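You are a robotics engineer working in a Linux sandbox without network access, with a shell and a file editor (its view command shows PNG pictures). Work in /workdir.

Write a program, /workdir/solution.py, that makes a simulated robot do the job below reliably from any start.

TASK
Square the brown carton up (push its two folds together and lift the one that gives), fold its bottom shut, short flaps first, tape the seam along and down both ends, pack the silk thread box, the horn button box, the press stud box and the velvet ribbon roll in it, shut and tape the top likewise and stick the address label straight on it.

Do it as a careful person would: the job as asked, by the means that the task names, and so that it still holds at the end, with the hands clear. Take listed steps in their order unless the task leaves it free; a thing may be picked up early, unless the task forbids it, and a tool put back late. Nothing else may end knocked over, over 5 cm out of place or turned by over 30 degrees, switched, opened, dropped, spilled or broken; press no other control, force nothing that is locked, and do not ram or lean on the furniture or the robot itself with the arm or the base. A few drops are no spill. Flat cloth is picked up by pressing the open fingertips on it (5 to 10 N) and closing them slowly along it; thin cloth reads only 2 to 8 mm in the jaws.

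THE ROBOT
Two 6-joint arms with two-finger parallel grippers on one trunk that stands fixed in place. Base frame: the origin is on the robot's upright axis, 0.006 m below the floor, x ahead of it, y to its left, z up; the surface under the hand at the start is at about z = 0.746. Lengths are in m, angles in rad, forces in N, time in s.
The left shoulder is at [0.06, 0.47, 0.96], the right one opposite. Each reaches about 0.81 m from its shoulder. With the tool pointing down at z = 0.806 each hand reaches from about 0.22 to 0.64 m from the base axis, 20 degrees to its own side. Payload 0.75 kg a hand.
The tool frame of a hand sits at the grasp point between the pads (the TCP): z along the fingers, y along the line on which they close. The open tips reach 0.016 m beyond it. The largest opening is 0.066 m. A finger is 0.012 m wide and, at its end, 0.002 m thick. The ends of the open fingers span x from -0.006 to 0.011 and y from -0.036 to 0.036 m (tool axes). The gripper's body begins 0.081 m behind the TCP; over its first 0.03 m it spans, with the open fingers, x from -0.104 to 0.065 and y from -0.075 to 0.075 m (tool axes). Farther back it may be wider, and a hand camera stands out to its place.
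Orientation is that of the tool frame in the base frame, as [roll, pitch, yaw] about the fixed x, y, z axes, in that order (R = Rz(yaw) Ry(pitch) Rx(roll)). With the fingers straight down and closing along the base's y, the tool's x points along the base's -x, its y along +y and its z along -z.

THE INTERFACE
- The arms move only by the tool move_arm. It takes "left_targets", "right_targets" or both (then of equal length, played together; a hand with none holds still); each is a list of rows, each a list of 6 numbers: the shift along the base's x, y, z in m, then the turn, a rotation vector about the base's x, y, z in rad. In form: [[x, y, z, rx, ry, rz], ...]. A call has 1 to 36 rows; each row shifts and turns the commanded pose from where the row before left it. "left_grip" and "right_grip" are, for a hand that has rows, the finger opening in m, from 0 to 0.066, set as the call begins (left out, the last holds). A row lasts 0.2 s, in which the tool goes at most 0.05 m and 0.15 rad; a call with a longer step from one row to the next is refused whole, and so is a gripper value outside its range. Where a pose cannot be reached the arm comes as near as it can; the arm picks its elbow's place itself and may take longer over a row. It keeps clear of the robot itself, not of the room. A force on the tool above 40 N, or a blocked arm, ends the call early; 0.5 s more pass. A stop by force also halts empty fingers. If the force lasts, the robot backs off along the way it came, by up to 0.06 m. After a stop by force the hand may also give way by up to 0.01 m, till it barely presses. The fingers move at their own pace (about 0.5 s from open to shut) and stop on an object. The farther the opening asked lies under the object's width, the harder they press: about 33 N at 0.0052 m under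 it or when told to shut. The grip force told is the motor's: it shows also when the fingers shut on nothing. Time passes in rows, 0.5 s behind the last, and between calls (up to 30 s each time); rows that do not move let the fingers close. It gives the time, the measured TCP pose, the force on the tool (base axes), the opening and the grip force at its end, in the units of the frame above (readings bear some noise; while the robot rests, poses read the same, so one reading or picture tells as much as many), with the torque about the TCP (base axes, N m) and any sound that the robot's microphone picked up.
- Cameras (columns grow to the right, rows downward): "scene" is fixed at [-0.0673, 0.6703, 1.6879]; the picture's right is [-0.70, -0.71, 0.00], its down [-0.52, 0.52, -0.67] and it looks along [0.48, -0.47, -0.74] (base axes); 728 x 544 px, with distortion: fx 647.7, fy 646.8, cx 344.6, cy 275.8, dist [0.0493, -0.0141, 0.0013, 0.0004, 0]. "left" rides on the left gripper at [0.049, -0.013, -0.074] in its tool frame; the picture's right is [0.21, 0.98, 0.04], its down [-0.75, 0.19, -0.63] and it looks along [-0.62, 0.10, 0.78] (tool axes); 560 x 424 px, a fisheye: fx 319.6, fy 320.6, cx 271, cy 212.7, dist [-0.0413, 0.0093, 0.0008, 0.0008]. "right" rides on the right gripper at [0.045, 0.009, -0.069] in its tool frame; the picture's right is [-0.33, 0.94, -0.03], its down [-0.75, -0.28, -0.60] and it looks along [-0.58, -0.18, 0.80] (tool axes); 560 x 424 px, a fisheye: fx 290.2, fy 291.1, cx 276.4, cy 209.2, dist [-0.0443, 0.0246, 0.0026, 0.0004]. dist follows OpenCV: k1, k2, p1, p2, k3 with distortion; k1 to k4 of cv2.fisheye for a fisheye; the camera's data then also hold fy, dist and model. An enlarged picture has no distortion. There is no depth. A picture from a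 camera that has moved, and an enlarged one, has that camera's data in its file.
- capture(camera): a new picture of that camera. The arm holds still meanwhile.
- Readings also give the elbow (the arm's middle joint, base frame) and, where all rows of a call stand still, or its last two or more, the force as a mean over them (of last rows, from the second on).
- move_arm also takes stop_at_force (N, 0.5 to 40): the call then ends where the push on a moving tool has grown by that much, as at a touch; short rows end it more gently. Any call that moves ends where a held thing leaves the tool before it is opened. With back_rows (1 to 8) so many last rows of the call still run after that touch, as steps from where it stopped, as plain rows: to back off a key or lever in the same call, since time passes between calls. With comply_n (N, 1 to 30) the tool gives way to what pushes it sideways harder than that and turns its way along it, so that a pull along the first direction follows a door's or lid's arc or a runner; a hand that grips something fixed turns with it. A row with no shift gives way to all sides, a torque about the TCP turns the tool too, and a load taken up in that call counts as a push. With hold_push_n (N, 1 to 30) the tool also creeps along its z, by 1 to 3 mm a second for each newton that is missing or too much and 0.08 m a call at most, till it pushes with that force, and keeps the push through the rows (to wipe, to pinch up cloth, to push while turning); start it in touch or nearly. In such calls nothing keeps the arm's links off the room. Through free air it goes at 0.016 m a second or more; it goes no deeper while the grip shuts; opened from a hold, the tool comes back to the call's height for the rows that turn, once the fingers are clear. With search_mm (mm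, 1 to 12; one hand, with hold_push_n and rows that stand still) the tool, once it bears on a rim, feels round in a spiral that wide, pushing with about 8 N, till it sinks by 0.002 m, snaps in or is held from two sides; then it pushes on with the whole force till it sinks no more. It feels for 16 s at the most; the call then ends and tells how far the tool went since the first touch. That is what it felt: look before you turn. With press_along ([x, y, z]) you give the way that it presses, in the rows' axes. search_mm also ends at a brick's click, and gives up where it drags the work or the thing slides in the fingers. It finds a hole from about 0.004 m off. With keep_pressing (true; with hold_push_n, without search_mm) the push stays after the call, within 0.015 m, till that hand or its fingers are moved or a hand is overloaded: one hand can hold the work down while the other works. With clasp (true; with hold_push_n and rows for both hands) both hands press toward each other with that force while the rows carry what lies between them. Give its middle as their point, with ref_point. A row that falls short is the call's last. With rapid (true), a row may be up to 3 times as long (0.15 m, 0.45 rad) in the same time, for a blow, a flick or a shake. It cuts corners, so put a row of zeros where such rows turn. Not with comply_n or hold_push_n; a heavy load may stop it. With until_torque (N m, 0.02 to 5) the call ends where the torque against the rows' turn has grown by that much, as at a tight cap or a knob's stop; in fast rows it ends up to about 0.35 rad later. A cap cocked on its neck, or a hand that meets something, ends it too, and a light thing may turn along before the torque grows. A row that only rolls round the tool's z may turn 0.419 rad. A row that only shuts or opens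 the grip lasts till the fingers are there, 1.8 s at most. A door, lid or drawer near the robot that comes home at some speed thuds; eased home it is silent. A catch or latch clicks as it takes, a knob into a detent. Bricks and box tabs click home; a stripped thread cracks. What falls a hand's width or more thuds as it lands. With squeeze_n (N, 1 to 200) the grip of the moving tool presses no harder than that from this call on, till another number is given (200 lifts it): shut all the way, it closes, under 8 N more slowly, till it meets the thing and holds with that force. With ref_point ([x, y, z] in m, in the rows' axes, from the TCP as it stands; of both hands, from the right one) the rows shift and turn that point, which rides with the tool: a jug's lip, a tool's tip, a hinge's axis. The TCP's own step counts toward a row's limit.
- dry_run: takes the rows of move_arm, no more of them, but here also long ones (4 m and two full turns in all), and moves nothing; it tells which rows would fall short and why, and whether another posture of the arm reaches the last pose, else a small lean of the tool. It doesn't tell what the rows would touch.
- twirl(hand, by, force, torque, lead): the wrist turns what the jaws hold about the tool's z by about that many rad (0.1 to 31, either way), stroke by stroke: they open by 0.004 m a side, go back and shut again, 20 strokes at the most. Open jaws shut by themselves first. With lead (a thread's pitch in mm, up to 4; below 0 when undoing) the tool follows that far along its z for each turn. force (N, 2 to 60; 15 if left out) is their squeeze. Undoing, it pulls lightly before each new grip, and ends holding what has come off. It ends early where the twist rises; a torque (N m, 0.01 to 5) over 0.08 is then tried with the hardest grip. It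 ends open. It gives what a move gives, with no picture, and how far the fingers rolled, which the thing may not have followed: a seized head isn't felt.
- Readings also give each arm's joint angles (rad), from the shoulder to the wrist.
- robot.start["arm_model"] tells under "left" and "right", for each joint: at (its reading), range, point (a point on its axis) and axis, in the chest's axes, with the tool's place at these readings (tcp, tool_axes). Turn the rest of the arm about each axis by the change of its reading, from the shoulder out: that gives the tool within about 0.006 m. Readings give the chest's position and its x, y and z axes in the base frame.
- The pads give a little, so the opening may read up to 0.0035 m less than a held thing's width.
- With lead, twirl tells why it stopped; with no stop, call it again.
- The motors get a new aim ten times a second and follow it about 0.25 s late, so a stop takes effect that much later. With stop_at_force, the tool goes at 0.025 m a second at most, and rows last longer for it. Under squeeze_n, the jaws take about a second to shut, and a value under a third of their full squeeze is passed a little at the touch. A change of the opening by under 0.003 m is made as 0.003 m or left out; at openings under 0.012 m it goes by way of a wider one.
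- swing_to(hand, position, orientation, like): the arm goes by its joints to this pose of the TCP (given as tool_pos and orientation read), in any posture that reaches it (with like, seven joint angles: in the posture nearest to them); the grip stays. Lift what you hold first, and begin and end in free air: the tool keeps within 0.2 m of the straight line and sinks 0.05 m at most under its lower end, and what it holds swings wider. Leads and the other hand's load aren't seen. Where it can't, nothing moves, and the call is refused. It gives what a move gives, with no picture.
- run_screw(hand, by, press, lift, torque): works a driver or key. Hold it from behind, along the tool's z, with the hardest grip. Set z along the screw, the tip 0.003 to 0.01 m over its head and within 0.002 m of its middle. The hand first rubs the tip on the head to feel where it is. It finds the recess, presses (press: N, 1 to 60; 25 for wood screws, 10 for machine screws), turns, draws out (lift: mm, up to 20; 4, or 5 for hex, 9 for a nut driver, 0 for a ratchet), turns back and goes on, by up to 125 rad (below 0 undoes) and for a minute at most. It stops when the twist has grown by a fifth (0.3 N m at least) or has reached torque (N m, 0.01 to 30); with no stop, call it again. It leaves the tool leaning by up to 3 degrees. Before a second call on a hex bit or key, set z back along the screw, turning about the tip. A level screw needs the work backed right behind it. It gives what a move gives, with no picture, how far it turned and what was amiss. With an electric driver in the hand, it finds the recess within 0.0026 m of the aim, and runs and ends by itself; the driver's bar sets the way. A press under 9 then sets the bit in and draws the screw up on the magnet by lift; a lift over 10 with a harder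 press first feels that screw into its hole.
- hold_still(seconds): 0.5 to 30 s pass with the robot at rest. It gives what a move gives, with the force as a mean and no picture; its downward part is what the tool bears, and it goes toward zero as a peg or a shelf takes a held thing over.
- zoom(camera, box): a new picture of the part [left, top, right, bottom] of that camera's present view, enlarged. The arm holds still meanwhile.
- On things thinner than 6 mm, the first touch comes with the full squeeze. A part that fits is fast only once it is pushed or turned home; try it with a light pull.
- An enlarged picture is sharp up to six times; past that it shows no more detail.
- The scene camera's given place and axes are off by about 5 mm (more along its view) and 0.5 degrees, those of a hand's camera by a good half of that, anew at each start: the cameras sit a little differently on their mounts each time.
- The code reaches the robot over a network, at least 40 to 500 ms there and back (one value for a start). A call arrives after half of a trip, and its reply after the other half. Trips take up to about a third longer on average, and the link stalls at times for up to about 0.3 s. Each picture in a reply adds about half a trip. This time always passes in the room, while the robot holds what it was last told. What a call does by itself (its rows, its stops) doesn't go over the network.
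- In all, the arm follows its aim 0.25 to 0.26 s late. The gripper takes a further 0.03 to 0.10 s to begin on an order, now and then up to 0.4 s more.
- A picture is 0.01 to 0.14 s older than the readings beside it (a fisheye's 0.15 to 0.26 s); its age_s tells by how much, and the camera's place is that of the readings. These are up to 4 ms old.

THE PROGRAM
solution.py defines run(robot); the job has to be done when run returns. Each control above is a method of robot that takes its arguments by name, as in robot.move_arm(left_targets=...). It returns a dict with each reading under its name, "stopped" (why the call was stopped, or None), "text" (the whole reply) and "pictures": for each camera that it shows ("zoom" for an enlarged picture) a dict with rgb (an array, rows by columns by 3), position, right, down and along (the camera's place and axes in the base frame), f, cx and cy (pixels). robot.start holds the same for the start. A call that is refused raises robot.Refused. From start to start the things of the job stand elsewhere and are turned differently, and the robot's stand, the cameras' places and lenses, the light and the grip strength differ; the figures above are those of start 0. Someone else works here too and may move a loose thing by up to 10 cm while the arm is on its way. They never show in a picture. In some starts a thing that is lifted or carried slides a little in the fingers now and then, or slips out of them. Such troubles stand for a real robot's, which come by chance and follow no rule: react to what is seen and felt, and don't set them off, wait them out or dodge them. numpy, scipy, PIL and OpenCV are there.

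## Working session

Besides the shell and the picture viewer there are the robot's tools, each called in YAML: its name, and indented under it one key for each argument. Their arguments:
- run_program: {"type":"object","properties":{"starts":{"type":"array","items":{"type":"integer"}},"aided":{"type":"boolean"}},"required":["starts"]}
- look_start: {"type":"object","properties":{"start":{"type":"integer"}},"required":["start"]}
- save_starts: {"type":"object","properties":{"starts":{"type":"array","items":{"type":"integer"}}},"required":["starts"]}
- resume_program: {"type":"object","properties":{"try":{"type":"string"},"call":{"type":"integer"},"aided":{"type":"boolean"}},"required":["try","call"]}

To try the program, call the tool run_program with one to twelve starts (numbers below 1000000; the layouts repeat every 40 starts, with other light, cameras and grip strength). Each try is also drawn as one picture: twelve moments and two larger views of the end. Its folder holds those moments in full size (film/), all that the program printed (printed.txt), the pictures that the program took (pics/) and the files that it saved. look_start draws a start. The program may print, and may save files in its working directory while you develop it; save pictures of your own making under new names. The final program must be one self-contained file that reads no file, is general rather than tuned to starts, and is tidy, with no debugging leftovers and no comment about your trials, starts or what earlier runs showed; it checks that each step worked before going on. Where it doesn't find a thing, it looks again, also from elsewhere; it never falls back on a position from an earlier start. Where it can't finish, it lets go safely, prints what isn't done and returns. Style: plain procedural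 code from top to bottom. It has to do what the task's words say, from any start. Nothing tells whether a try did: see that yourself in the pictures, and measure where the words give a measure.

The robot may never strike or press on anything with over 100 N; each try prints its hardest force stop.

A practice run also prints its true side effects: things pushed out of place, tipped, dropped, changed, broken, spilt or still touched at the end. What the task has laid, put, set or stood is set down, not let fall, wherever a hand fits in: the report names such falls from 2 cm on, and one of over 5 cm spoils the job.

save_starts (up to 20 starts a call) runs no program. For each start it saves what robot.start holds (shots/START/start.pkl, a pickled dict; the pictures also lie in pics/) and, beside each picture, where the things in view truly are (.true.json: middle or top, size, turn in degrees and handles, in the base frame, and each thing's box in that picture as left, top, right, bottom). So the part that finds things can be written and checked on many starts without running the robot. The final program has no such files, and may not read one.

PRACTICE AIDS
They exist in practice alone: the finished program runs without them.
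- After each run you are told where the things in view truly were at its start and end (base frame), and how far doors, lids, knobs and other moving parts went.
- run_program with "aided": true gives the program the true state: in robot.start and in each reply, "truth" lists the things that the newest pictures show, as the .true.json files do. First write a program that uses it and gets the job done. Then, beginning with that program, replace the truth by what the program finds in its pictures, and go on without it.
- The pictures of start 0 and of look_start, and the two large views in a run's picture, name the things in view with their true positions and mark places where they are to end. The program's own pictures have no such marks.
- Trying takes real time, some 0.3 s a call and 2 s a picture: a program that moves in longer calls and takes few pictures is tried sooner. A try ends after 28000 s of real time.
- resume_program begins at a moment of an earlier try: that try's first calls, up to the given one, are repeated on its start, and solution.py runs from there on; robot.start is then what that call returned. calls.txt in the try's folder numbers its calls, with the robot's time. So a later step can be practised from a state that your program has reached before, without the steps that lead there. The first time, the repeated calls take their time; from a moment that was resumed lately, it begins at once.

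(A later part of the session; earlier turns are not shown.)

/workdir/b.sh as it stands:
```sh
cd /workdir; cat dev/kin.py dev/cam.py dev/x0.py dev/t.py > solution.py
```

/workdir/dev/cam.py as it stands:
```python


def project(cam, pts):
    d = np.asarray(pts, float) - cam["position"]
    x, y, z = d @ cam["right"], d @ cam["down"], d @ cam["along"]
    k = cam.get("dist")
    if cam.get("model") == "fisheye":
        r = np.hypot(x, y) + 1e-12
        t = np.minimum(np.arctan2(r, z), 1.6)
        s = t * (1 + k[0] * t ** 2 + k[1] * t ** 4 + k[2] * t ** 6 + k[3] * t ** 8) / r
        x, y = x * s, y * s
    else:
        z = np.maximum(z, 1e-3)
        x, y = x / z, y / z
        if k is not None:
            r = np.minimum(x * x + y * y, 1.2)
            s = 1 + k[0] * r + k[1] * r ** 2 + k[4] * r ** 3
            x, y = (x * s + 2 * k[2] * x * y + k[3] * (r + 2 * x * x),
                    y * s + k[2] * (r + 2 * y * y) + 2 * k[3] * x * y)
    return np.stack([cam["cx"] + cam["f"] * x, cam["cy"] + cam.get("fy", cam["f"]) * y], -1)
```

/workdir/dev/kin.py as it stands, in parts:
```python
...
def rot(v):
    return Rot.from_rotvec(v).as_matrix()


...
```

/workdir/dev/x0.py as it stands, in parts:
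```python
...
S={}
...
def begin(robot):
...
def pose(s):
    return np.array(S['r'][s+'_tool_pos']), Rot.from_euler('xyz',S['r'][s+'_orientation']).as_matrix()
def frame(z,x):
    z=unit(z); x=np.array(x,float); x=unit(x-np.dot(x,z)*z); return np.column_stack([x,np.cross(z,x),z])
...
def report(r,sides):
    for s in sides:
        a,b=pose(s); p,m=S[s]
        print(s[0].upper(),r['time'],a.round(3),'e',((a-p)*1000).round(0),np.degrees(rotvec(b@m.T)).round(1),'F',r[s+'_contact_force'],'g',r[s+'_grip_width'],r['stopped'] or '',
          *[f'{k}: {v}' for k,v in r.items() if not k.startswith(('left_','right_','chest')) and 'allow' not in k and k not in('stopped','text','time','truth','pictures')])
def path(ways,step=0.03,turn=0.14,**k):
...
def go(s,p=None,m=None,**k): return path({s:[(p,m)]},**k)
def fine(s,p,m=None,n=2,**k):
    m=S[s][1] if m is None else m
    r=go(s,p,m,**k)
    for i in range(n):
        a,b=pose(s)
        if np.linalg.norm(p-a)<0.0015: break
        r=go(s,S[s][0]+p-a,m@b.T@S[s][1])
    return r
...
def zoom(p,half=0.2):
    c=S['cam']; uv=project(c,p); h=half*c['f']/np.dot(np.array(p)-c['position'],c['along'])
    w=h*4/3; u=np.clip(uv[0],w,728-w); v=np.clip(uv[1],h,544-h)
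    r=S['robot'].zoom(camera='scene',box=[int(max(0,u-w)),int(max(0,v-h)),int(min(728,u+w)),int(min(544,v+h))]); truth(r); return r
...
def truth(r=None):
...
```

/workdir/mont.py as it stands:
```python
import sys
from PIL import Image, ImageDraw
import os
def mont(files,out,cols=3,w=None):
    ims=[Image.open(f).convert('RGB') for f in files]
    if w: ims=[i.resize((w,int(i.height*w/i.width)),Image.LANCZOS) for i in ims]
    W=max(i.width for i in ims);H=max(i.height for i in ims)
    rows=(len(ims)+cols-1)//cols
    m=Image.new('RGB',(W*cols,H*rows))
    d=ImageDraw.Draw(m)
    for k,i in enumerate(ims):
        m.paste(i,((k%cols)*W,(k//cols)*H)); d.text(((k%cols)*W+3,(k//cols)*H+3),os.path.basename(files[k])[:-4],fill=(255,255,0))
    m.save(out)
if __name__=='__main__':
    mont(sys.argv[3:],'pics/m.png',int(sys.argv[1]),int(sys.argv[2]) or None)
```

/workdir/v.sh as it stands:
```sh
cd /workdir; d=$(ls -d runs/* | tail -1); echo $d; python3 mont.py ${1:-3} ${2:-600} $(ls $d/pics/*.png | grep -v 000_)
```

View /workdir/pics/m.png

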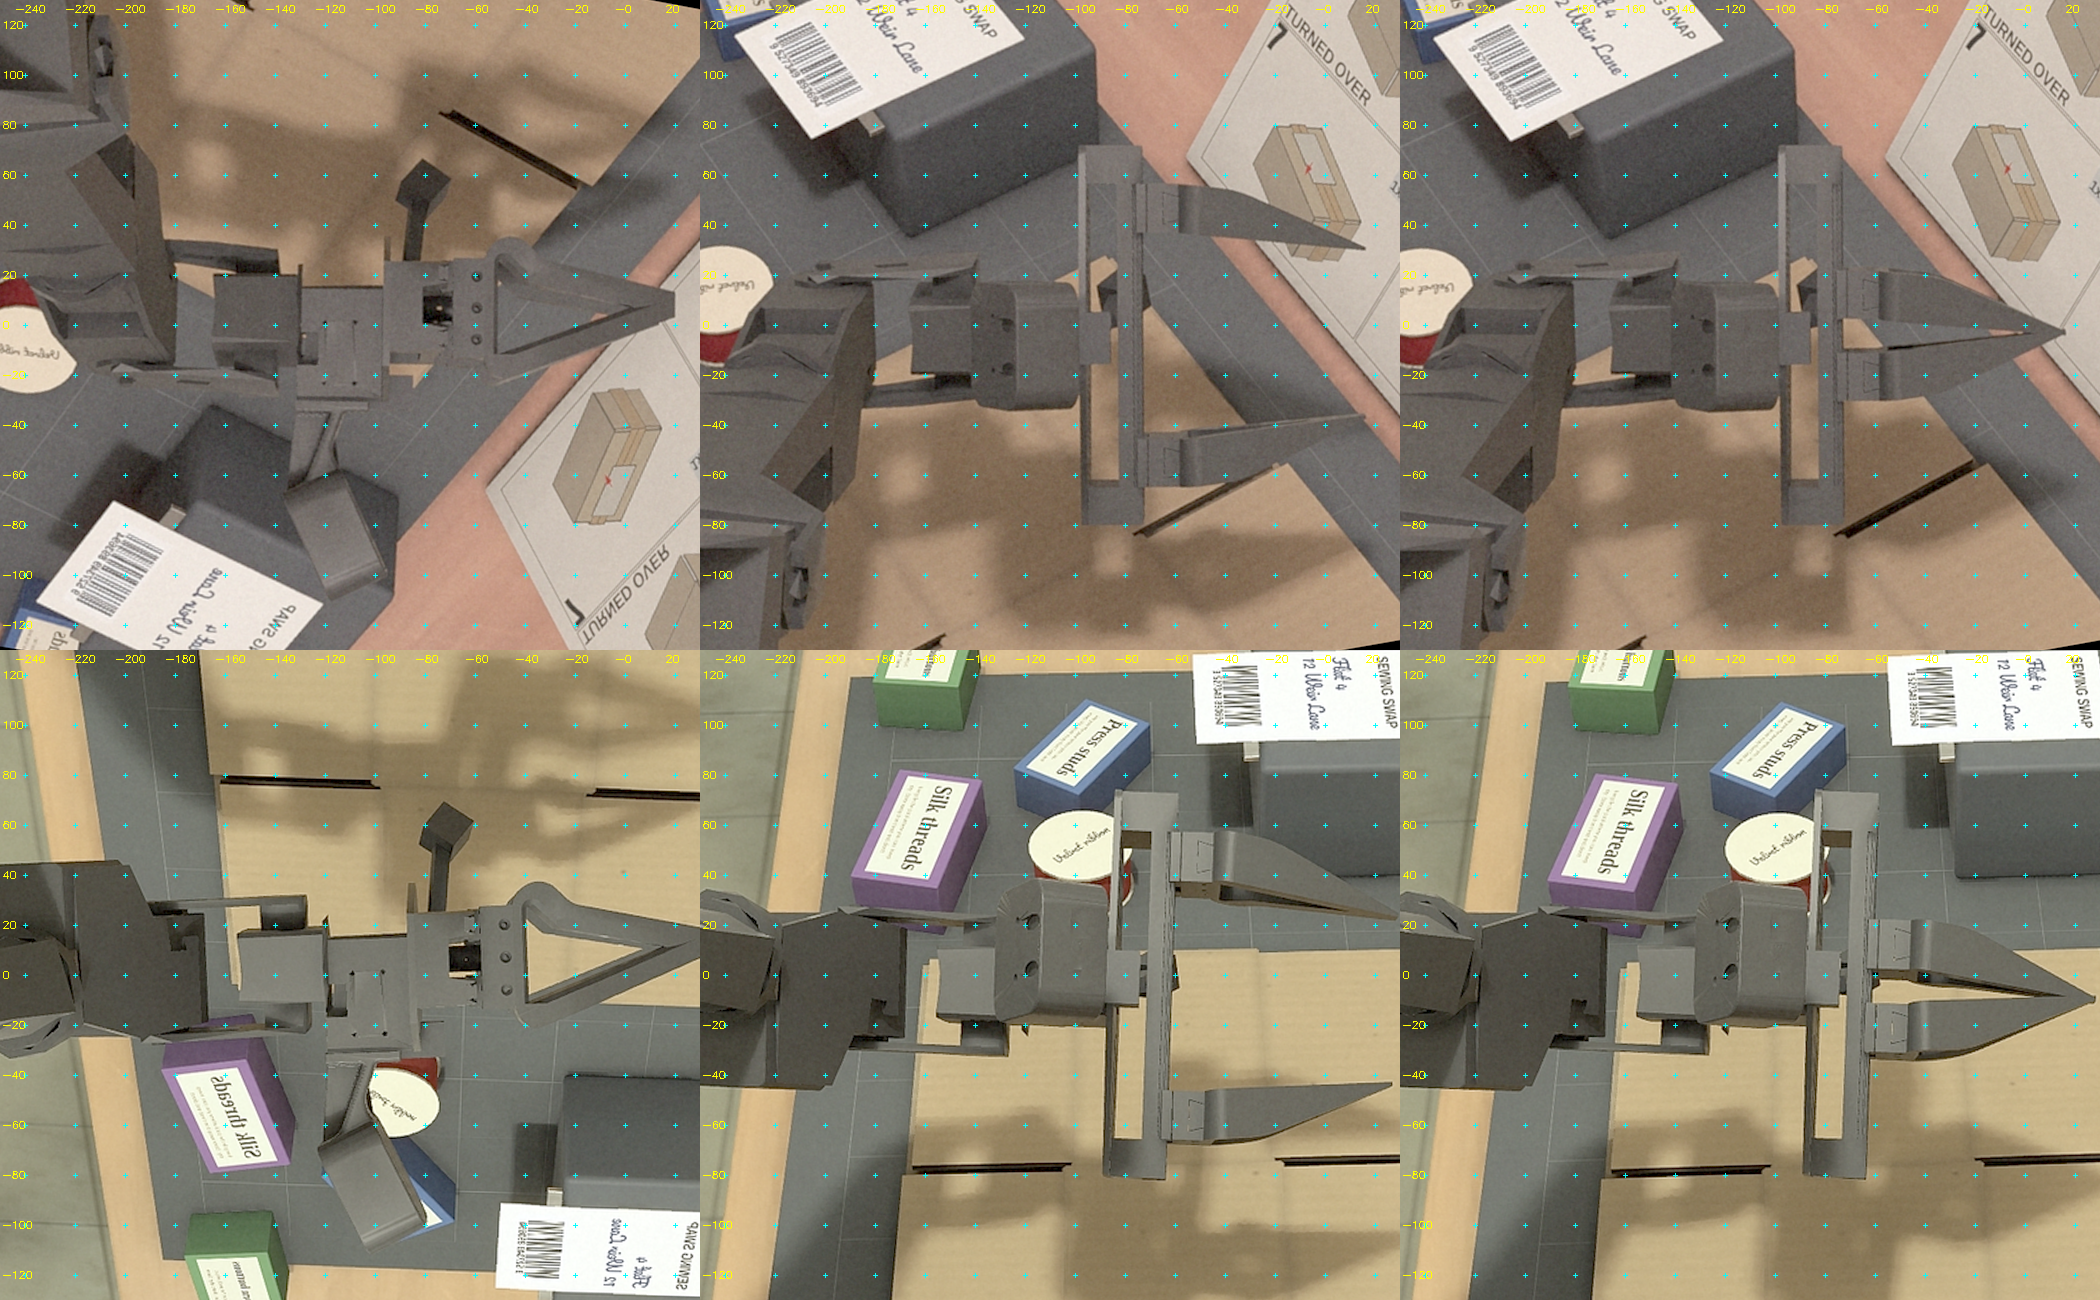

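```bash
cd /workdir; cat >> dev/x0.py <<'E'
TIP=np.array([0.002,0,0.016])
def tip(p,m): return np.array(p)-m@TIP, m
def tipnow(s):
    p,m=pose(s); return p+m@TIP
E
cat > dev/t.py <<'E'
def run(robot):
    begin(robot); S['cam']={k:v for k,v in robot.start['pictures']['scene'].items() if k!='rgb'}
    z0=0.757
    mL=frame([0,-np.sin(25*D),-np.cos(25*D)],-Y)
    mL=frame([0,-np.sin(25*D),-np.cos(25*D)],Y)
    mR=frame([0,np.sin(40*D),-np.cos(40*D)],-Y)
    path({'left':[tip([0.41,0.03,z0+0.1],mL)],'right':[tip([0.425,-0.36,z0+0.1],mR)]})
    fine('left',*tip([0.41,0.03,z0+0.02],mL)); fine('right',*tip([0.425,-0.36,z0+0.02],mR))
    for s in('left','right'):
        for i in range(7): go(s,S[s][0]-Z*0.003)
    zoom([0.42,-0.16,0.8],0.22)
    for i in range(6): go('right',S['right'][0]+Y*0.005+Z*0.0005); truth()
    zoom([0.42,-0.16,0.8],0.22)
    p0=S['right'][0]
    for a in range(10,100,10):
        go('right',p0+0.15*np.array([0,1-np.cos(a*D),np.sin(a*D)-0.03])); truth()
        if a%30==0: zoom([0.42,-0.16,0.8],0.22)
E
sh b.sh
```

```text
(no output)
```

run_program:
  starts: [2]
  aided: true

```text
start 2: the program ran to its end; ended at 38 s after 41 calls; force stops 1, the hardest at 40 N; side effects: parcel board is still touched; swap label feed is still touched; picture: runs/006_start2/film.png
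truly, at the start (base frame, m): brown carton middle [0.424, -0.089, 0.758], turned -90.0 degrees; silk thread box middle [0.288, 0.1, 0.772], turned 90.0 degrees; brown carton inside top [0.38, -0.089, 0.835], turned -90.0 degrees; horn button box middle [0.346, 0.249, 0.771], turned 147.0 degrees; press stud box middle [0.48, 0.257, 0.769], turned -102.0 degrees; velvet ribbon roll middle [0.377, 0.079, 0.77], turned 155.0 degrees; address label middle [0.498, 0.136, 0.832], turned -90.0 degrees; brown carton left bottom flap middle [0.339, -0.059, 0.765], turned to 0.0 degrees (shut 90.0, open 0.0); brown carton front bottom flap middle [0.336, -0.089, 0.758], turned to 0.0 degrees (shut 90.0, open 0.0); brown carton left wall middle [0.424, -0.059, 0.765], turned to 2.0 degrees (shut 90.0, open 0.0); brown carton back bottom flap middle [0.336, -0.239, 0.768], turned to 0.0 degrees (shut 90.0, open 0.0); black project board middle [0.42, -0.164, 0.751], turned -90.0 degrees; brown carton back wall middle [0.425, -0.239, 0.768], turned to 178.0 degrees (shut 90.0, open 0.0); brown carton right bottom flap middle [0.34, -0.269, 0.761], turned to -0.0 degrees (shut 90.0, open 0.0); brown carton left top flap middle [0.509, -0.058, 0.765], turned to 0.0 degrees (shut 90.0, open 0.0); brown carton front top flap middle [0.513, -0.088, 0.758], turned to 0.0 degrees (shut 90.0, open 0.0)
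truly, at the end (base frame, m): brown carton middle [0.425, -0.089, 0.758], turned -90.0 degrees; silk thread box middle [0.289, 0.1, 0.772], turned 90.0 degrees; brown carton inside top [0.38, -0.089, 0.835], turned -90.0 degrees; horn button box middle [0.347, 0.249, 0.771], turned 147.0 degrees; press stud box middle [0.48, 0.257, 0.769], turned -102.0 degrees; velvet ribbon roll middle [0.377, 0.079, 0.77], turned 155.0 degrees; address label middle [0.498, 0.136, 0.832], turned -90.0 degrees; brown carton left wall middle [0.424, -0.059, 0.765], turned to 2.0 degrees (shut 90.0, open 0.0); brown carton left bottom flap middle [0.339, -0.059, 0.765], turned to 0.0 degrees (shut 90.0, open 0.0); brown carton left top flap middle [0.509, -0.058, 0.765], turned to 0.0 degrees (shut 90.0, open 0.0); brown carton front bottom flap middle [0.336, -0.089, 0.758], turned to 0.0 degrees (shut 90.0, open 0.0); label feeder middle [0.524, 0.137, 0.794], turned -90.0 degrees; brown carton front top flap middle [0.513, -0.089, 0.758], turned to 0.0 degrees (shut 90.0, open 0.0); brown carton back wall middle [0.425, -0.239, 0.768], turned to 178.0 degrees (shut 90.0, open 0.0); black project board middle [0.42, -0.164, 0.751], turned -90.0 degrees; brown carton right wall middle [0.425, -0.269, 0.761], turned to 2.0 degrees (shut 90.0, open 0.0)
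truly, parts that move: brown carton left bottom flap turns from 90 (shut) to 0 (open) degrees: 0 at the start, 0 to 0 on the way, 0 at the end; brown carton front bottom flap turns from 90 (shut) to 0 (open) degrees: 0 at the start, 0 to 0 on the way, 0 at the end; brown carton left wall turns from 90 (shut) to 0 (open) degrees: 2 at the start, 2 to 2 on the way, 2 at the end; brown carton back bottom flap turns from 90 (shut) to 0 (open) degrees: 0 at the start, 0 to 0 on the way, 0 at the end; brown carton back wall turns from 90 (shut) to 0 (open) degrees: 178 at the start, 178 to 178 on the way, 178 at the end; brown carton right bottom flap turns from 90 (shut) to 0 (open) degrees: -0 at the start, -0 to -0 on the way, -0 at the end; brown carton left top flap turns from 90 (shut) to 0 (open) degrees: 0 at the start, 0 to 0 on the way, 0 at the end; brown carton front top flap turns from 90 (shut) to 0 (open) degrees: 0 at the start, 0 to 0 on the way, 0 at the end
 -10.] [-0.2  0.8  0.2] F [2.9, -0.1, -4.0] g 0.0659  stops so far: 1, the hardest at 40 N
   T carton[0.424, -0.089, 0.758] y-90.0 t0 BBF=0 BTF=0 BW=178 inside[0.38, -0.089, 0.835] y-90.0 tNone LBF=0 LTF=0 LW=2 RBF=-0 RTF=-0 RW=2 
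R 31.2 [ 0.427 -0.318  0.85 ] e [ -5.  -2. -12.] [-0.2  1.2  0.2] F [-0.2, 0.5, -4.7] g 0.0659  stops so far: 1, the hardest at 40 N
   T carton[0.425, -0.089, 0.758] y-90.0 t0 BBF=0 BTF=0 BW=178 inside[0.38, -0.089, 0.835] y-90.0 tNone LBF=0 LTF=0 LW=2 RBF=-0 RTF=-0 RW=2 
   T carton[0.425, -0.089, 0.758] y-90.0 t0 BBF=0 BTF=0 BW=178 inside[0.38, -0.089, 0.835] y-90.0 tNone LBF=0 LTF=0 LW=2 RBF=-0 RTF=-0 RW=2 
R 32.5 [ 0.428 -0.303  0.872] e [ -4.  -2. -12.] [-0.4  1.2  0.2] F [-0.9, 0.7, -4.7] g 0.0659  stops so far: 1, the hardest at 40 N
   T carton[0.425, -0.089, 0.758] y-90.0 t0 BTF=0 BW=178 FBF=0 inside[0.38, -0.089, 0.835] y-90.0 tNone LBF=0 LTF=0 LW=2 RBF=-0 RTF=-0 RW=2 
R 33.4 [ 0.43  -0.285  0.89 ] e [ -3.  -3. -13.] [-0.6  1.2  0.2] F [0.0, -0.7, -5.2] g 0.0659  stops so far: 1, the hardest at 40 N
   T carton[0.425, -0.089, 0.758] y-90.0 t0 BTF=0 BW=178 FBF=0 inside[0.38, -0.089, 0.835] y-90.0 tNone LBF=0 LTF=0 LW=2 RTF=-0 RW=2 
R 34.3 [ 0.43  -0.264  0.904] e [ -2.  -3. -14.] [-0.7  1.4  0.3] F [1.0, 0.0, -6.3] g 0.0659  stops so far: 1, the hardest at 40 N
   T carton[0.425, -0.089, 0.758] y-90.0 t0 BTF=0 BW=178 FBF=0 FTF=0 inside[0.38, -0.089, 0.835] y-90.0 tNone LBF=0 LTF=0 LW=2 RW=2 
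   T carton[0.425, -0.089, 0.758] y-90.0 t0 BTF=0 BW=178 FBF=0 FTF=0 inside[0.38, -0.089, 0.835] y-90.0 tNone LBF=0 LTF=0 LW=2 RW=2 
R 35.5 [ 0.428 -0.24   0.914] e [ -4.  -3. -14.] [-0.7  1.6  0.6] F [-0.1, 0.1, -4.0] g 0.0659  stops so far: 1, the hardest at 40 N
   T carton[0.425, -0.089, 0.758] y-90.0 t0 BTF=0 BW=178 FBF=0 FTF=0 inside[0.38, -0.089, 0.835] y-90.0 tNone LBF=0 LTF=0 LW=2 RW=2 
R 36.4 [ 0.43  -0.215  0.926] e [-2. -3. -9.] [-0.7  0.9  0.6] F [-2.8, -2.4, -1.4] g 0.0659  stops so far: 1, the hardest at 40 N
   T carton[0.425, -0.089, 0.758] y-90.0 t0 BTF=0 BW=178 FBF=0 FTF=0 inside[0.38, -0.089, 0.835] y-90.0 tNone LBF=0 LTF=0 LW=2 RW=2 
R 37.3 [ 0.431 -0.19   0.938] e [-1. -4.  0.] [-0.3 -0.3  0.7] F [-7.1, -2.6, 0.9] g 0.0659  stops so far: 1, the hardest at 40 N
   T carton[0.425, -0.089, 0.758] y-90.0 t0 BW=178 FBF=0 FTF=0 inside[0.38, -0.089, 0.835] y-90.0 tNone LBF=0 LTF=0 LW=2 RW=2 
   T carton[0.425, -0.089, 0.758] y-90.0 t0 BW=178 FBF=0 FTF=0 inside[0.38, -0.089, 0.835] y-90.0 tNone LBF=0 LTF=0 LW=2 RW=2
```

```bash
cd /workdir; sh v.sh; cat $(ls -d runs/* | tail -1)/printed.txt | head -40
```

```text
runs/006_start2
L 3.2 [0.405 0.039 0.873] e [-5.  4.  1.] [ 0.4  1.6 -0.4] F [-7.3, 7.5, 1.0] g 0.0659 
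R 3.2 [ 0.419 -0.368  0.876] e [-6.  1.  6.] [0.3 1.3 0.7] F [-7.0, 1.1, 0.3] g 0.0659 
L 4.5 [0.408 0.035 0.803] e [-2. -0. 11.] [-0.7  0.8 -0.8] F [-0.9, -0.9, 8.6] g 0.0653 
L 5.5 [0.408 0.032 0.794] e [-4. -3. 12.] [-1.   0.5 -1.3] F [-1.0, -3.2, 6.6] g 0.0651 
L 6.3 [0.407 0.033 0.789] e [-7. -5.  9.] [-1.   0.7 -1.8] F [-0.2, -3.7, 2.8] g 0.0659 
R 7.7 [ 0.423 -0.369  0.799] e [-2.  0.  9.] [0.9 0.9 0.9] F [2.1, 0.1, 2.6] g 0.0659 
R 8.6 [ 0.427 -0.368  0.793] e [ 1.  1. 11.] [1.1 0.3 1.5] F [1.8, 1.2, 6.7] g 0.0659 
R 9.4 [ 0.429 -0.367  0.792] e [ 4.  3. 13.] [ 1.  -0.3  1.5] F [7.6, 2.0, 13.4] g 0.0659 
L 10.3 [0.407 0.034 0.786] e [-7. -4.  9.] [-1.   0.8 -1.7] F [-1.1, -3.7, 5.5] g 0.0651 
L 11.3 [0.407 0.034 0.785] e [-7. -4. 11.] [-1.   0.8 -1.5] F [-4.9, -0.6, 7.4] g 0.0648 
L 12.2 [0.407 0.033 0.784] e [-6. -5. 13.] [-1.1  0.8 -1.3] F [-5.9, 1.1, 10.6] g 0.0643 
L 13.1 [0.408 0.033 0.783] e [-6. -5. 15.] [-1.3  0.8 -1. ] F [-7.2, 1.5, 12.7] g 0.0637 
L 14.0 [0.406 0.032 0.777] e [-8. -6. 12.] [-1.1  0.3 -2.4] F [-3.6, -2.7, 7.7] g 0.0651 
L 14.9 [0.406 0.031 0.774] e [-8. -7. 12.] [-1.2  0.2 -2.3] F [-4.6, -1.9, 9.0] g 0.0656 
L 15.8 [0.406 0.031 0.774] e [-8. -7. 15.] [-1.3  0.2 -2.3] F [-6.6, 0.5, 11.5] g 0.0651 
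R 16.7 [ 0.429 -0.367  0.792] e [ 5.  3. 15.] [ 1.1 -0.4  1.3] F [5.4, 1.8, 14.4] g 0.0659 
R 17.6 [ 0.429 -0.367  0.792] e [ 5.  3. 18.] [ 1.1 -0.3  1. ] F [0.5, 0.5, 17.5] g 0.0659 
R 18.5 [ 0.43  -0.367  0.792] e [ 5.  3. 21.] [ 1.2 -0.3  0.7] F [-2.2, 1.4, 24.0] g 0.0659 
R 19.4 [ 0.43  -0.366  0.792] e [ 6.  3. 24.] [ 1.4 -0.4  0.3] F [-5.3, 1.2, 29.4] g 0.0659 
R 20.3 [ 0.431 -0.366  0.792] e [ 7.  4. 27.] [ 1.5 -0.4 -0.1] F [-7.9, 2.2, 33.8] g 0.0659 
R 21.6 [ 0.432 -0.366  0.792] e [ 8.  4. 31.] [ 1.6 -0.2 -0.7] F [-2.0, 1.1, 9.8] g 0.0659 stopped in row 1 (right hand): the force on the tool passed its limit at 40 N (the readings are from after the stop); the commanded pose is now the measured one stops so far: 1, the hardest at 40 N stopped in row 1 (right hand): the force on the tool passed its limit at 40 N (the readings are from after the stop); the commanded pose is now the measured one
R 22.5 [ 0.432 -0.366  0.792] e [0. 0. 3.] [ 0.1 -0.  -0.1] F [-4.6, -0.7, 10.3] g 0.0659  stops so far: 1, the hardest at 40 N
   T carton[0.424, -0.089, 0.758] y-90.0 t0 BW=178 FBF=0 inside[0.38, -0.089, 0.835] y-90.0 tNone LBF=0 LTF=0 LW=2 RBF=-0 RTF=-0 RW=2 gun[0.43, -0.482, 0.789] y6.0 t9 
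R 23.7 [ 0.433 -0.365  0.792] e [ 1. -4.  3.] [ 0.1 -0.1 -0.4] F [-3.3, -4.1, 11.7] g 0.0659  stops so far: 1, the hardest at 40 N
   T carton[0.424, -0.089, 0.758] y-90.0 t0 BW=178 FBF=0 inside[0.38, -0.089, 0.835] y-90.0 tNone LBF=0 LTF=0 LW=2 RBF=-0 RTF=-0 RW=2 gun[0.43, -0.482, 0.789] y6.0 t9 
R 24.6 [ 0.434 -0.361  0.792] e [ 2. -5.  2.] [-0.  -0.4 -0.2] F [-1.4, -5.5, 8.5] g 0.0659  stops so far: 1, the hardest at 40 N
   T carton[0.424, -0.089, 0.758] y-90.0 t0 BW=178 FBF=0 inside[0.38, -0.089, 0.835] y-90.0 tNone LBF=0 LTF=0 LW=2 RBF=-0 RTF=-0 RW=2 gun[0.431, -0.478, 0.789] y5.0 t9 
R 25.5 [ 0.433 -0.352  0.792] e [ 1. -2.  2.] [ 0.1 -0.5  0.5] F [0.1, -2.5, 3.2] g 0.0659  stops so far: 1, the hardest at 40 N
   T carton[0.424, -0.089, 0.758] y-90.0 t0 BTF=0 BW=178 inside[0.38, -0.089, 0.835] y-90.0 tNone LBF=0 LTF=0 LW=2 RBF=-0 RTF=-0 RW=2 gun[0.429, -0.473, 0.789] y2.0 t8 
R 26.4 [ 0.433 -0.347  0.792] e [ 1. -1.  1.] [-0.  -0.6  0.8] F [1.3, -1.2, 0.8] g 0.0659  stops so far: 1, the hardest at 40 N
   T carton[0.424, -0.089, 0.758] y-90.0 t0 BTF=0 BW=178 inside[0.38, -0.089, 0.835] y-90.0 tNone LBF=0 LTF=0 LW=2 RBF=-0 RTF=-0 RW=2 gun[0.43, -0.478, 0.786] y2.0 t0 
R 27.3 [ 0.433 -0.341  0.792] e [ 1. -1.  1.] [-0.  -0.7  0.8] F [2.7, -0.8, 0.3] g 0.0659  stops so far: 1, the hardest at 40 N
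   T carton[0.424, -0.089, 0.758] y-90.0 t0 BTF=0 BW=178 inside[0.38, -0.089, 0.835] y-90.0 tNone LBF=0 LTF=0 LW=2 RBF=-0 RTF=-0 RW=2 gun[0.43, -0.478, 0.786] y2.0 t0 
R 28.2 [ 0.433 -0.337  0.792] e [ 1. -1.  0.] [-0.  -0.5  0.8] F [4.0, -1.1, 0.1] g 0.0659  stops so far: 1, the hardest at 40 N
   T carton[0.424, -0.089, 0.758] y-90.0 t0 BTF=0 BW=178 inside[0.38, -0.089, 0.835] y-90.0 tNone LBF=0 LTF=0 LW=2 RBF=-0 RTF=-0 RW=2 gun[0.43, -0.478, 0.786] y2.0 t0 
   T carton[0.424, -0.089, 0.758] y-90.0 t0 BTF=0 BW=178 inside[0.38, -0.089, 0.835] y-90.0 tNone LBF=0 LTF=0 LW=2 RBF=-0 RTF=-0 RW=2 gun[0.43, -0.478, 0.786] y2.0 t0 
R 29.4 [ 0.432 -0.335  0.804] e [ -1.  -2. -10.] [-0.2  0.5  0.2] F [6.1, 0.3, -5.1] g 0.0659  stops so far: 1, the hardest at 40 N
   T carton[0.424, -0.089, 0.758] y-90.0 t0 BTF=0 BW=178 inside[0.38, -0.089, 0.835] y-90.0 tNone LBF=0 LTF=0 LW=2 RBF=-0 RTF=-0 RW=2 gun[0.43, -0.478, 0.786] y2.0 t0 
R 30.4 [ 0.43  -0.329  0.829] e [ -2.  -2. -10.] [-0.2  0.8  0.2] F [2.9, -0.1, -4.0] g 0.0659  stops so far: 1, the hardest at 40 N
   T carton[0.424, -0.089, 0.758] y-90.0 t0 BBF=0 BTF=0 BW=178 inside[0.38, -0.089, 0.835] y-90.0 tNone LBF=0 LTF=0 LW=2 RBF=-0 RTF=-0 RW=2 
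```

View /workdir/pics/m.png

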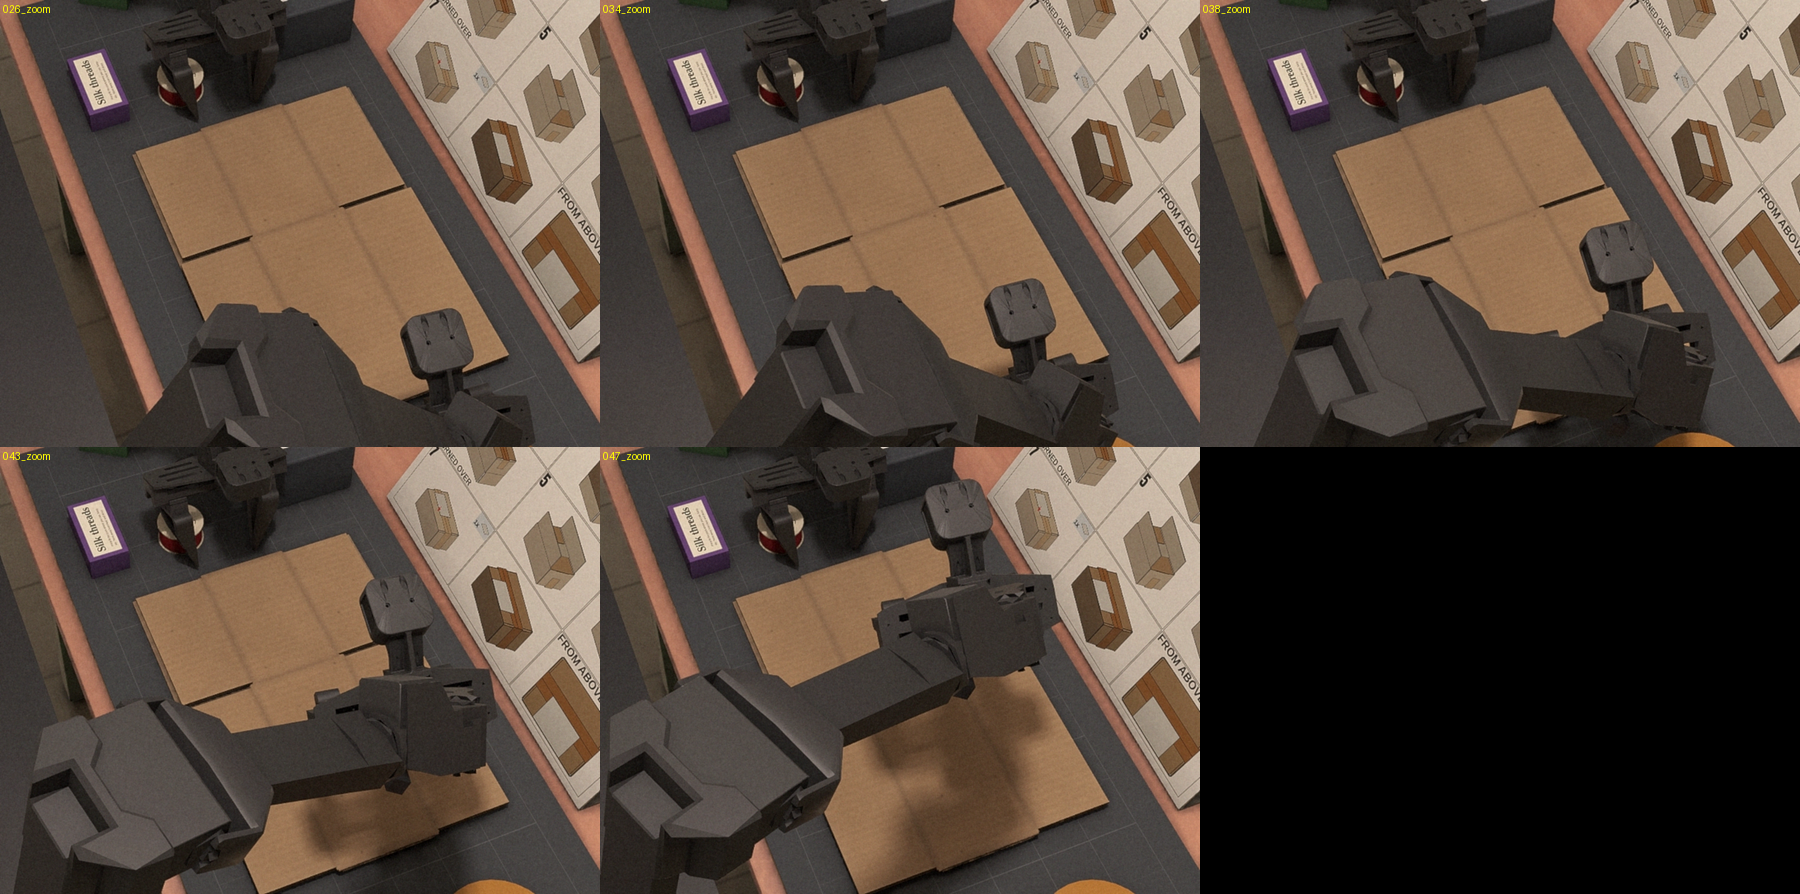

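```bash
cd /workdir; sed -i "s/and 'allow' not in k and/and 'allow' not in k and 'stop' not in k and/" dev/x0.py; cat >> dev/x0.py <<'E'
def cloud(lo,hi,d=0.015):
    return np.stack(np.meshgrid(*[np.linspace(a,b,int(np.ceil((b-a)/d/1000))+1) for a,b in zip(lo,hi)]),-1).reshape(-1,3)/1000
BODY=np.vstack([cloud((-26,-76,-98),(30,76,-73)),cloud((-34,-25,-185),(25,25,-98)),cloud((-110,-25,-137),(-34,25,-93)),cloud((30,-28,-92),(68,28,-62)),cloud((-45,-45,-245),(45,45,-180))])
def hull(w):
    f=[]
    for z,x0,x1,y0,y1 in ((16,-4,8,0,2),(0,-8,12,1,9),(-15,-13,17,2,16),(-30,-19,24,4,23),(-45,-24,35,6,27),(-60,-16,26,6,27)):
        for sg in(-1,1): f+=[(x,sg*(y+w*500),z) for x in(x0,x1) for y in(y0,y1)]
    return np.vstack([BODY,np.array(f)/1000])
def boxdist(pts,c,m,half):
    q=np.abs((pts-c)@m)-half
    return np.linalg.norm(np.maximum(q,0),axis=-1)+np.minimum(q.max(-1),0)
def world():
    b=S['T']['black project board']; B=rot(Z*(b['yaw']+90)*D); o=np.array(b['centre'])+Z*0.006; G=B@rot(Z*10*D); g=o+B@[0.007,-0.321,0.029]
    return {'feeder':(o+B@[0.104,0.3,0.037],B,[0.06,0.06,0.038]),'label':(o+B@[0.078,0.3,0.075],B,[0.057,0.038,0.002]),
      'roll':(g+G@[0.035,0.008,0],G,[0.055,0.055,0.029]),'gun':(g+G@[0,-0.03,0],G,[0.153,0.03,0.025]),'board':(o-Z*0.05,B,[0.18,0.43,0.05]),
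      'leaflet':(o+B@[0.295,0.01,0.12],B@rot(Y*30*D),[0.005,0.19,0.15])}
def clear(p,m,w=0.066):
    pts=p+hull(w)@m.T
    return {k:round(1000*boxdist(pts,*v).min()) for k,v in world().items() if boxdist(pts,*v).min()<0.02}
def init(robot):
    begin(robot)
    if 'cam' not in S: S['cam']={k:v for k,v in robot.start['pictures']['scene'].items() if k!='rgb'}
    truth()
E
cat > dev/t.py <<'E'
def run(robot):
    init(robot)
    z0=0.757
    mL=frame([0,-np.sin(15*D),-np.cos(15*D)],Y)
    mR=frame([0,np.sin(15*D),-np.cos(15*D)],-Y)
    print(clear(*tip([0.375,0.03,z0],mL)),clear(*tip([0.425,-0.36,z0],mR)))
    path({'left':[tip([0.375,0.027,z0+0.1],mL)],'right':[tip([0.39,-0.36,z0+0.1],mR)]})
    fine('left',*tip([0.375,0.027,z0+0.012],mL)); fine('right',*tip([0.39,-0.36,z0+0.012],mR))
    for s in('left','right'):
        for i in range(5): go(s,S[s][0]-Z*0.003)
    zoom([0.42,-0.16,0.8],0.22)
    for i in range(7): go('right',S['right'][0]+Y*0.005+Z*0.0005); truth()
    zoom([0.42,-0.16,0.8],0.22)
    p0=S['right'][0]
    for a in range(10,100,10):
        go('right',p0+0.15*np.array([0,1-np.cos(a*D),np.sin(a*D)-0.03])); truth()
        if a%30==0: zoom([0.42,-0.16,0.8],0.22)
E
sh b.sh
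```

```text
(no output)
```

run_program:
  starts: [2]
  aided: true

```text
start 2: the program ran to its end; ended at 36 s after 37 calls; force stops 4, the hardest at 40 N; side effects: parcel board is still touched; swap carton left bottom is still touched; swap carton right bottom is still touched; swap label feed is still touched; swap carton left is still touched; picture: runs/007_start2/film.png
truly, at the start (base frame, m): brown carton middle [0.424, -0.089, 0.758], turned -90.0 degrees; silk thread box middle [0.288, 0.1, 0.772], turned 90.0 degrees; brown carton inside top [0.38, -0.089, 0.835], turned -90.0 degrees; horn button box middle [0.346, 0.249, 0.771], turned 147.0 degrees; press stud box middle [0.48, 0.257, 0.769], turned -102.0 degrees; velvet ribbon roll middle [0.377, 0.079, 0.77], turned 155.0 degrees; address label middle [0.498, 0.136, 0.832], turned -90.0 degrees; brown carton left bottom flap middle [0.339, -0.059, 0.765], turned to 0.0 degrees (shut 90.0, open 0.0); brown carton front bottom flap middle [0.336, -0.089, 0.758], turned to 0.0 degrees (shut 90.0, open 0.0); brown carton left wall middle [0.424, -0.059, 0.765], turned to 2.0 degrees (shut 90.0, open 0.0); brown carton back bottom flap middle [0.336, -0.239, 0.768], turned to 0.0 degrees (shut 90.0, open 0.0); black project board middle [0.42, -0.164, 0.751], turned -90.0 degrees; brown carton back wall middle [0.425, -0.239, 0.768], turned to 178.0 degrees (shut 90.0, open 0.0); brown carton right bottom flap middle [0.34, -0.269, 0.761], turned to -0.0 degrees (shut 90.0, open 0.0); brown carton left top flap middle [0.509, -0.058, 0.765], turned to 0.0 degrees (shut 90.0, open 0.0); brown carton front top flap middle [0.513, -0.088, 0.758], turned to 0.0 degrees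 (shut 90.0, open 0.0)
truly, at the end (base frame, m): brown carton middle [0.452, -0.033, 0.796], turned -91.0 degrees; silk thread box middle [0.289, 0.101, 0.772], turned 90.0 degrees; brown carton inside top [0.407, -0.005, 0.868], turned -91.0 degrees; horn button box middle [0.347, 0.249, 0.771], turned 147.0 degrees; press stud box middle [0.48, 0.258, 0.769], turned -102.0 degrees; velvet ribbon roll middle [0.397, 0.097, 0.77], turned 149.0 degrees; address label middle [0.502, 0.142, 0.832], turned -90.0 degrees; brown carton left bottom flap middle [0.367, -0.002, 0.791], turned to 1.1 degrees (shut 90.0, open 0.0); brown carton left wall middle [0.452, -0.003, 0.791], turned to 2.0 degrees (shut 90.0, open 0.0); brown carton right wall middle [0.45, -0.2, 0.864], turned to 2.0 degrees (shut 90.0, open 0.0); brown carton right bottom flap middle [0.365, -0.199, 0.864], turned to 0.2 degrees (shut 90.0, open 0.0); brown carton front bottom flap middle [0.363, -0.033, 0.796], turned to -0.9 degrees (shut 90.0, open 0.0); brown carton back wall middle [0.45, -0.17, 0.859], turned to 178.0 degrees (shut 90.0, open 0.0); brown carton back bottom flap middle [0.361, -0.168, 0.86], turned to -0.9 degrees (shut 90.0, open 0.0); label feeder middle [0.528, 0.142, 0.794], turned -90.0 degrees; brown carton right top flap middle [0.534, -0.201, 0.864], turned to 0.1 degrees (shut 90.0, open 0.0)
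truly, parts that move: brown carton left bottom flap turns from 90 (shut) to 0 (open) degrees: 0 at the start, 0 to 1.1 on the way, 1.1 at the end; brown carton front bottom flap turns from 90 (shut) to 0 (open) degrees: 0 at the start, -0.9 to 0 on the way, -0.9 at the end; brown carton left wall turns from 90 (shut) to 0 (open) degrees: 2 at the start, 2 to 2 on the way, 2 at the end; brown carton back bottom flap turns from 90 (shut) to 0 (open) degrees: 0 at the start, -0.9 to 0 on the way, -0.9 at the end; brown carton back wall turns from 90 (shut) to 0 (open) degrees: 178 at the start, 178 to 178 on the way, 178 at the end; brown carton right bottom flap turns from 90 (shut) to 0 (open) degrees: -0 at the start, -0.1 to 1.2 on the way, 0.2 at the end; brown carton left top flap turns from 90 (shut) to 0 (open) degrees: 0 at the start, -0.2 to 0 on the way, -0.2 at the end; brown carton front top flap turns from 90 (shut) to 0 (open) degrees: 0 at the start, 0 to 0 on the way, 0 at the end
F=-0 LW=2 RBF=1 RTF=0 RW=2 
   T carton[0.43, -0.07, 0.774] y-92.0 t8 BBF=-1 BW=178 FBF=-0 inside[0.386, -0.057, 0.85] y-92.0 tNone LBF=1 LTF=-0 LW=2 RBF=1 RTF=0 RW=2 
R 28.6 [ 0.391 -0.316  0.846] e [ -0. -23.  -9.] [-1.4  2.7 -0.1] F [-0.5, -20.6, -1.2] g 0.0659 
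   T carton[0.433, -0.063, 0.779] y-92.0 t12 BBF=-1 BW=178 FBF=-1 inside[0.389, -0.046, 0.855] y-92.0 tNone LBF=1 LTF=-0 LW=2 RBF=1 RTF=0 RW=2 
R 29.5 [ 0.394 -0.311  0.864] e [  3. -37. -10.] [-2.6  2.6  0.2] F [-2.1, -33.2, 1.7] g 0.0659 
   T carton[0.434, -0.062, 0.784] y-92.0 t14 BBF=-1 BW=178 FBF=-1 inside[0.39, -0.042, 0.859] y-92.0 tNone LBF=1 LTF=-0 LW=2 RBF=1 RTF=0 RW=2 
R 30.8 [ 0.404 -0.309  0.878] e [ 13. -55. -11.] [-3.5  1.8  0. ] F [3.4, 0.6, 1.8] g 0.0659 stopped in row 1 (right hand): the force on the tool passed its limit at 40 N (the readings are from after the stop); the commanded pose is now the measured one
   T carton[0.438, -0.06, 0.789] y-90.0 t17 BBF=-1 BW=178 FBF=-1 inside[0.394, -0.037, 0.862] y-90.0 tNone LBF=1 LTF=-0 LW=2 RBF=1 RTF=0 RW=2 
   T carton[0.438, -0.06, 0.789] y-90.0 t17 BBF=-1 BW=178 FBF=-1 inside[0.394, -0.037, 0.862] y-90.0 tNone LBF=1 LTF=-0 LW=2 RBF=1 RTF=0 RW=2 
R 32.7 [ 0.412 -0.286  0.899] e [ 21. -57.  -1.] [-2.9 -1.3 -0.6] F [3.5, 1.5, 2.2] g 0.0659 stopped in row 3 (right hand): the force on the tool passed its limit at 40 N (the readings are from after the stop); the commanded pose is now the measured one
   T carton[0.448, -0.043, 0.795] y-91.0 t20 BBF=-1 BW=178 FBF=-1 inside[0.404, -0.016, 0.867] y-91.0 tNone LBF=1 LW=2 RBF=-0 RTF=0 RW=2 
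R 34.1 [ 0.413 -0.279  0.902] e [ 22. -75.  -5.] [-3.8 -0.5  0.8] F [6.3, 2.8, 0.8] g 0.0659 stopped in row 3 (right hand): the force on the tool passed its limit at 40 N (the readings are from after the stop); the commanded pose is now the measured one
   T carton[0.449, -0.037, 0.795] y-91.0 t21 BBF=-1 BW=178 FBF=-1 inside[0.405, -0.01, 0.867] y-91.0 tNone LBF=1 LW=2 RBF=0 RTF=0 RW=2 
R 35.5 [ 0.417 -0.273  0.907] e [ 26. -95.  -2.] [-3.3 -0.6  1.1] F [6.2, 2.1, 0.7] g 0.0659 stopped in row 4 (right hand): the force on the tool passed its limit at 40 N (the readings are from after the stop); the commanded pose is now the measured one
   T carton[0.452, -0.033, 0.796] y-91.0 t21 BBF=-1 BW=178 FBF=-1 inside[0.407, -0.005, 0.868] y-91.0 tNone LBF=1 LW=2 RBF=0 RTF=0 RW=2 
   T carton[0.452, -0.033, 0.796] y-91.0 t21 BBF=-1 BW=178 FBF=-1 inside[0.407, -0.005, 0.868] y-91.0 tNone LBF=1 LW=2 RBF=0 RTF=0 RW=2
```

```bash
cd /workdir; sh v.sh; cat $(ls -d runs/* | tail -1)/printed.txt | head -42 | sed 's/ [A-Z][BT]F=-\?0//g; s/inside.*None//'
```

```text
runs/007_start2
   T carton[0.424, -0.089, 0.758] y-90.0 t0 BW=178  LW=2 
{'feeder': 14, 'label': 18, 'board': -2} {'roll': 0, 'board': -2}
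L 3.0 [0.37  0.035 0.873] e [-5.  6.  0.] [ 0.5  1.6 -0.4] F [-6.3, 8.2, 1.1] g 0.0659 
R 3.0 [ 0.389 -0.36   0.883] e [-1.  2. 10.] [0.6 1.  0.6] F [1.0, 0.5, 3.0] g 0.0659 
L 4.3 [0.373 0.031 0.792] e [-2.  2.  7.] [-0.3  1.1 -0.4] F [1.9, -2.3, 3.0] g 0.0659 
L 5.2 [0.374 0.032 0.782] e [-3.  5.  4.] [-0.   1.5 -0.2] F [-2.4, 2.9, 3.1] g 0.0659 
L 6.2 [0.374 0.031 0.781] e [-4.  7.  0.] [ 0.4  1.8 -0.1] F [-6.7, 8.5, 1.9] g 0.0659 
R 7.5 [ 0.389 -0.361  0.795] e [-1.  1. 10.] [0.7 1.  0.9] F [1.5, 0.7, 2.7] g 0.0659 
R 8.3 [ 0.391 -0.363  0.784] e [0. 1. 9.] [0.9 1.2 0.5] F [1.3, 0.2, 3.3] g 0.0659 
L 9.3 [0.373 0.032 0.779] e [-4.  7.  1.] [ 0.6  1.8 -0.1] F [-5.9, 8.2, 1.8] g 0.0659 
L 10.3 [0.375 0.03  0.776] e [-3.  6.  1.] [ 0.2  1.5 -0.3] F [-0.9, 2.0, 1.5] g 0.0659 
L 11.2 [0.376 0.028 0.777] e [-1.  3.  5.] [-0.4  1.1 -0.5] F [1.3, 0.5, 3.1] g 0.0659 
L 12.1 [0.376 0.028 0.775] e [-2.  4.  6.] [-0.3  1.1 -0.5] F [-2.4, 4.4, 5.9] g 0.0659 
L 13.0 [0.377 0.027 0.775] e [-1.  3.  9.] [-0.5  1.  -0.4] F [-3.4, 3.7, 8.5] g 0.0656 
R 13.9 [ 0.392 -0.363  0.781] e [1. 0. 9.] [0.9 1.1 0.5] F [1.7, 1.0, 3.0] g 0.0659 
R 14.8 [ 0.391 -0.363  0.779] e [-0.  0.  9.] [0.9 1.1 0.4] F [1.7, 0.3, 3.3] g 0.0659 
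R 15.7 [ 0.391 -0.363  0.776] e [-0.  0.  9.] [0.9 1.2 0.5] F [0.7, 0.8, 3.9] g 0.0659 
R 16.6 [ 0.391 -0.363  0.775] e [ 0.  0. 12.] [1.  1.  0.7] F [-0.5, -2.7, 12.5] g 0.0659 
R 17.5 [ 0.391 -0.363  0.775] e [ 0.  0. 14.] [1.1 1.  0.6] F [-3.2, -4.2, 20.6] g 0.0659 
   T carton[0.424, -0.089, 0.758] y-90.0 t0 BW=178  LW=2 RW=2 gun[0.43, -0.485, 0.786] y10.0 t0 
R 18.7 [ 0.391 -0.363  0.775] e [ 0. -5. 14.] [1.1 1.  0.6] F [-4.5, -9.2, 23.0] g 0.0659 
   T carton[0.424, -0.089, 0.758] y-90.0 t0 BW=178  LW=2 RW=2 gun[0.43, -0.485, 0.786] y10.0 t0 
R 19.6 [ 0.391 -0.363  0.774] e [  0. -10.  13.] [0.9 0.9 0.6] F [-5.8, -14.8, 31.3] g 0.0659 
   T carton[0.424, -0.089, 0.758] y-90.0 t0 BW=178  LW=2 RW=2 gun[0.43, -0.485, 0.786] y10.0 t0 
R 20.7 [ 0.392 -0.358  0.775] e [ 1. -9. 13.] [0.7 0.7 0.7] F [-4.1, -14.3, 25.9] g 0.0659 
   T carton[0.424, -0.089, 0.758] y-90.0 t0 BW=178  LW=2 RW=2 gun[0.43, -0.485, 0.786] y10.0 t0 
R 21.6 [ 0.392 -0.353  0.775] e [  1. -10.  13.] [0.7 0.6 0.7] F [-6.1, -13.9, 26.5] g 0.0659 
   T carton[0.424, -0.089, 0.758] y-90.0 t0 BW=178  LW=2 RW=2 gun[0.43, -0.485, 0.786] y10.0 t0 
R 22.5 [ 0.392 -0.348  0.775] e [ 1. -9. 12.] [0.8 0.6 0.5] F [-6.6, -13.6, 23.4] g 0.0659 
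   T carton[0.426, -0.087, 0.758] y-90.0 t0 BW=178  LW=2 RW=2 gun[0.43, -0.485, 0.786] y10.0 t0 
R 23.4 [ 0.392 -0.342  0.775] e [ 1. -8. 12.] [0.7 0.6 0.5] F [-5.7, -11.2, 18.9] g 0.0659 
   T carton[0.428, -0.082, 0.758] y-91.0 t0 BW=178  LW=2 RW=2 gun[0.43, -0.485, 0.786] y10.0 t0 
R 24.3 [ 0.392 -0.337  0.775] e [ 1. -8. 11.] [0.7 0.7 0.6] F [-5.0, -11.4, 15.4] g 0.0659 
   T carton[0.431, -0.078, 0.758] y-92.0 t0 BW=178  LW=2 RW=2 gun[0.43, -0.485, 0.786] y10.0 t0 
   T carton[0.431, -0.078, 0.758] y-92.0 t0 BW=178  LW=2 RW=2 gun[0.43, -0.485, 0.786] y10.0 t0 
R 25.5 [ 0.384 -0.335  0.778] e [-7. -9. -7.] [-0.1  3.   0.2] F [-0.5, -7.5, -6.3] g 0.0659 
   T carton[0.425, -0.077, 0.76] y-92.0 t1 BBF=-1 BW=178  LW=2 RW=2 
R 26.4 [ 0.385 -0.332  0.802] e [ -6. -12.  -8.] [-0.3  3.1  0.3] F [0.5, -9.8, -5.7] g 0.0659 
   T carton[0.426, -0.075, 0.767] y-92.0 t4 BBF=-1 BW=178  LW=2 RBF=1 RW=2 
R 27.4 [ 0.388 -0.325  0.826] e [ -3. -17.  -8.] [-0.7  2.9  0.1] F [-0.1, -14.9, -4.2] g 0.0659 
   T carton[0.43, -0.07, 0.774] y-92.0 t8 BBF=-1 BW=178  LBF=1 LW=2 RBF=1 RW=2 
   T carton[0.43, -0.07, 0.774] y-92.0 t8 BBF=-1 BW=178  LBF=1 LW=2 RBF=1 RW=2 
```

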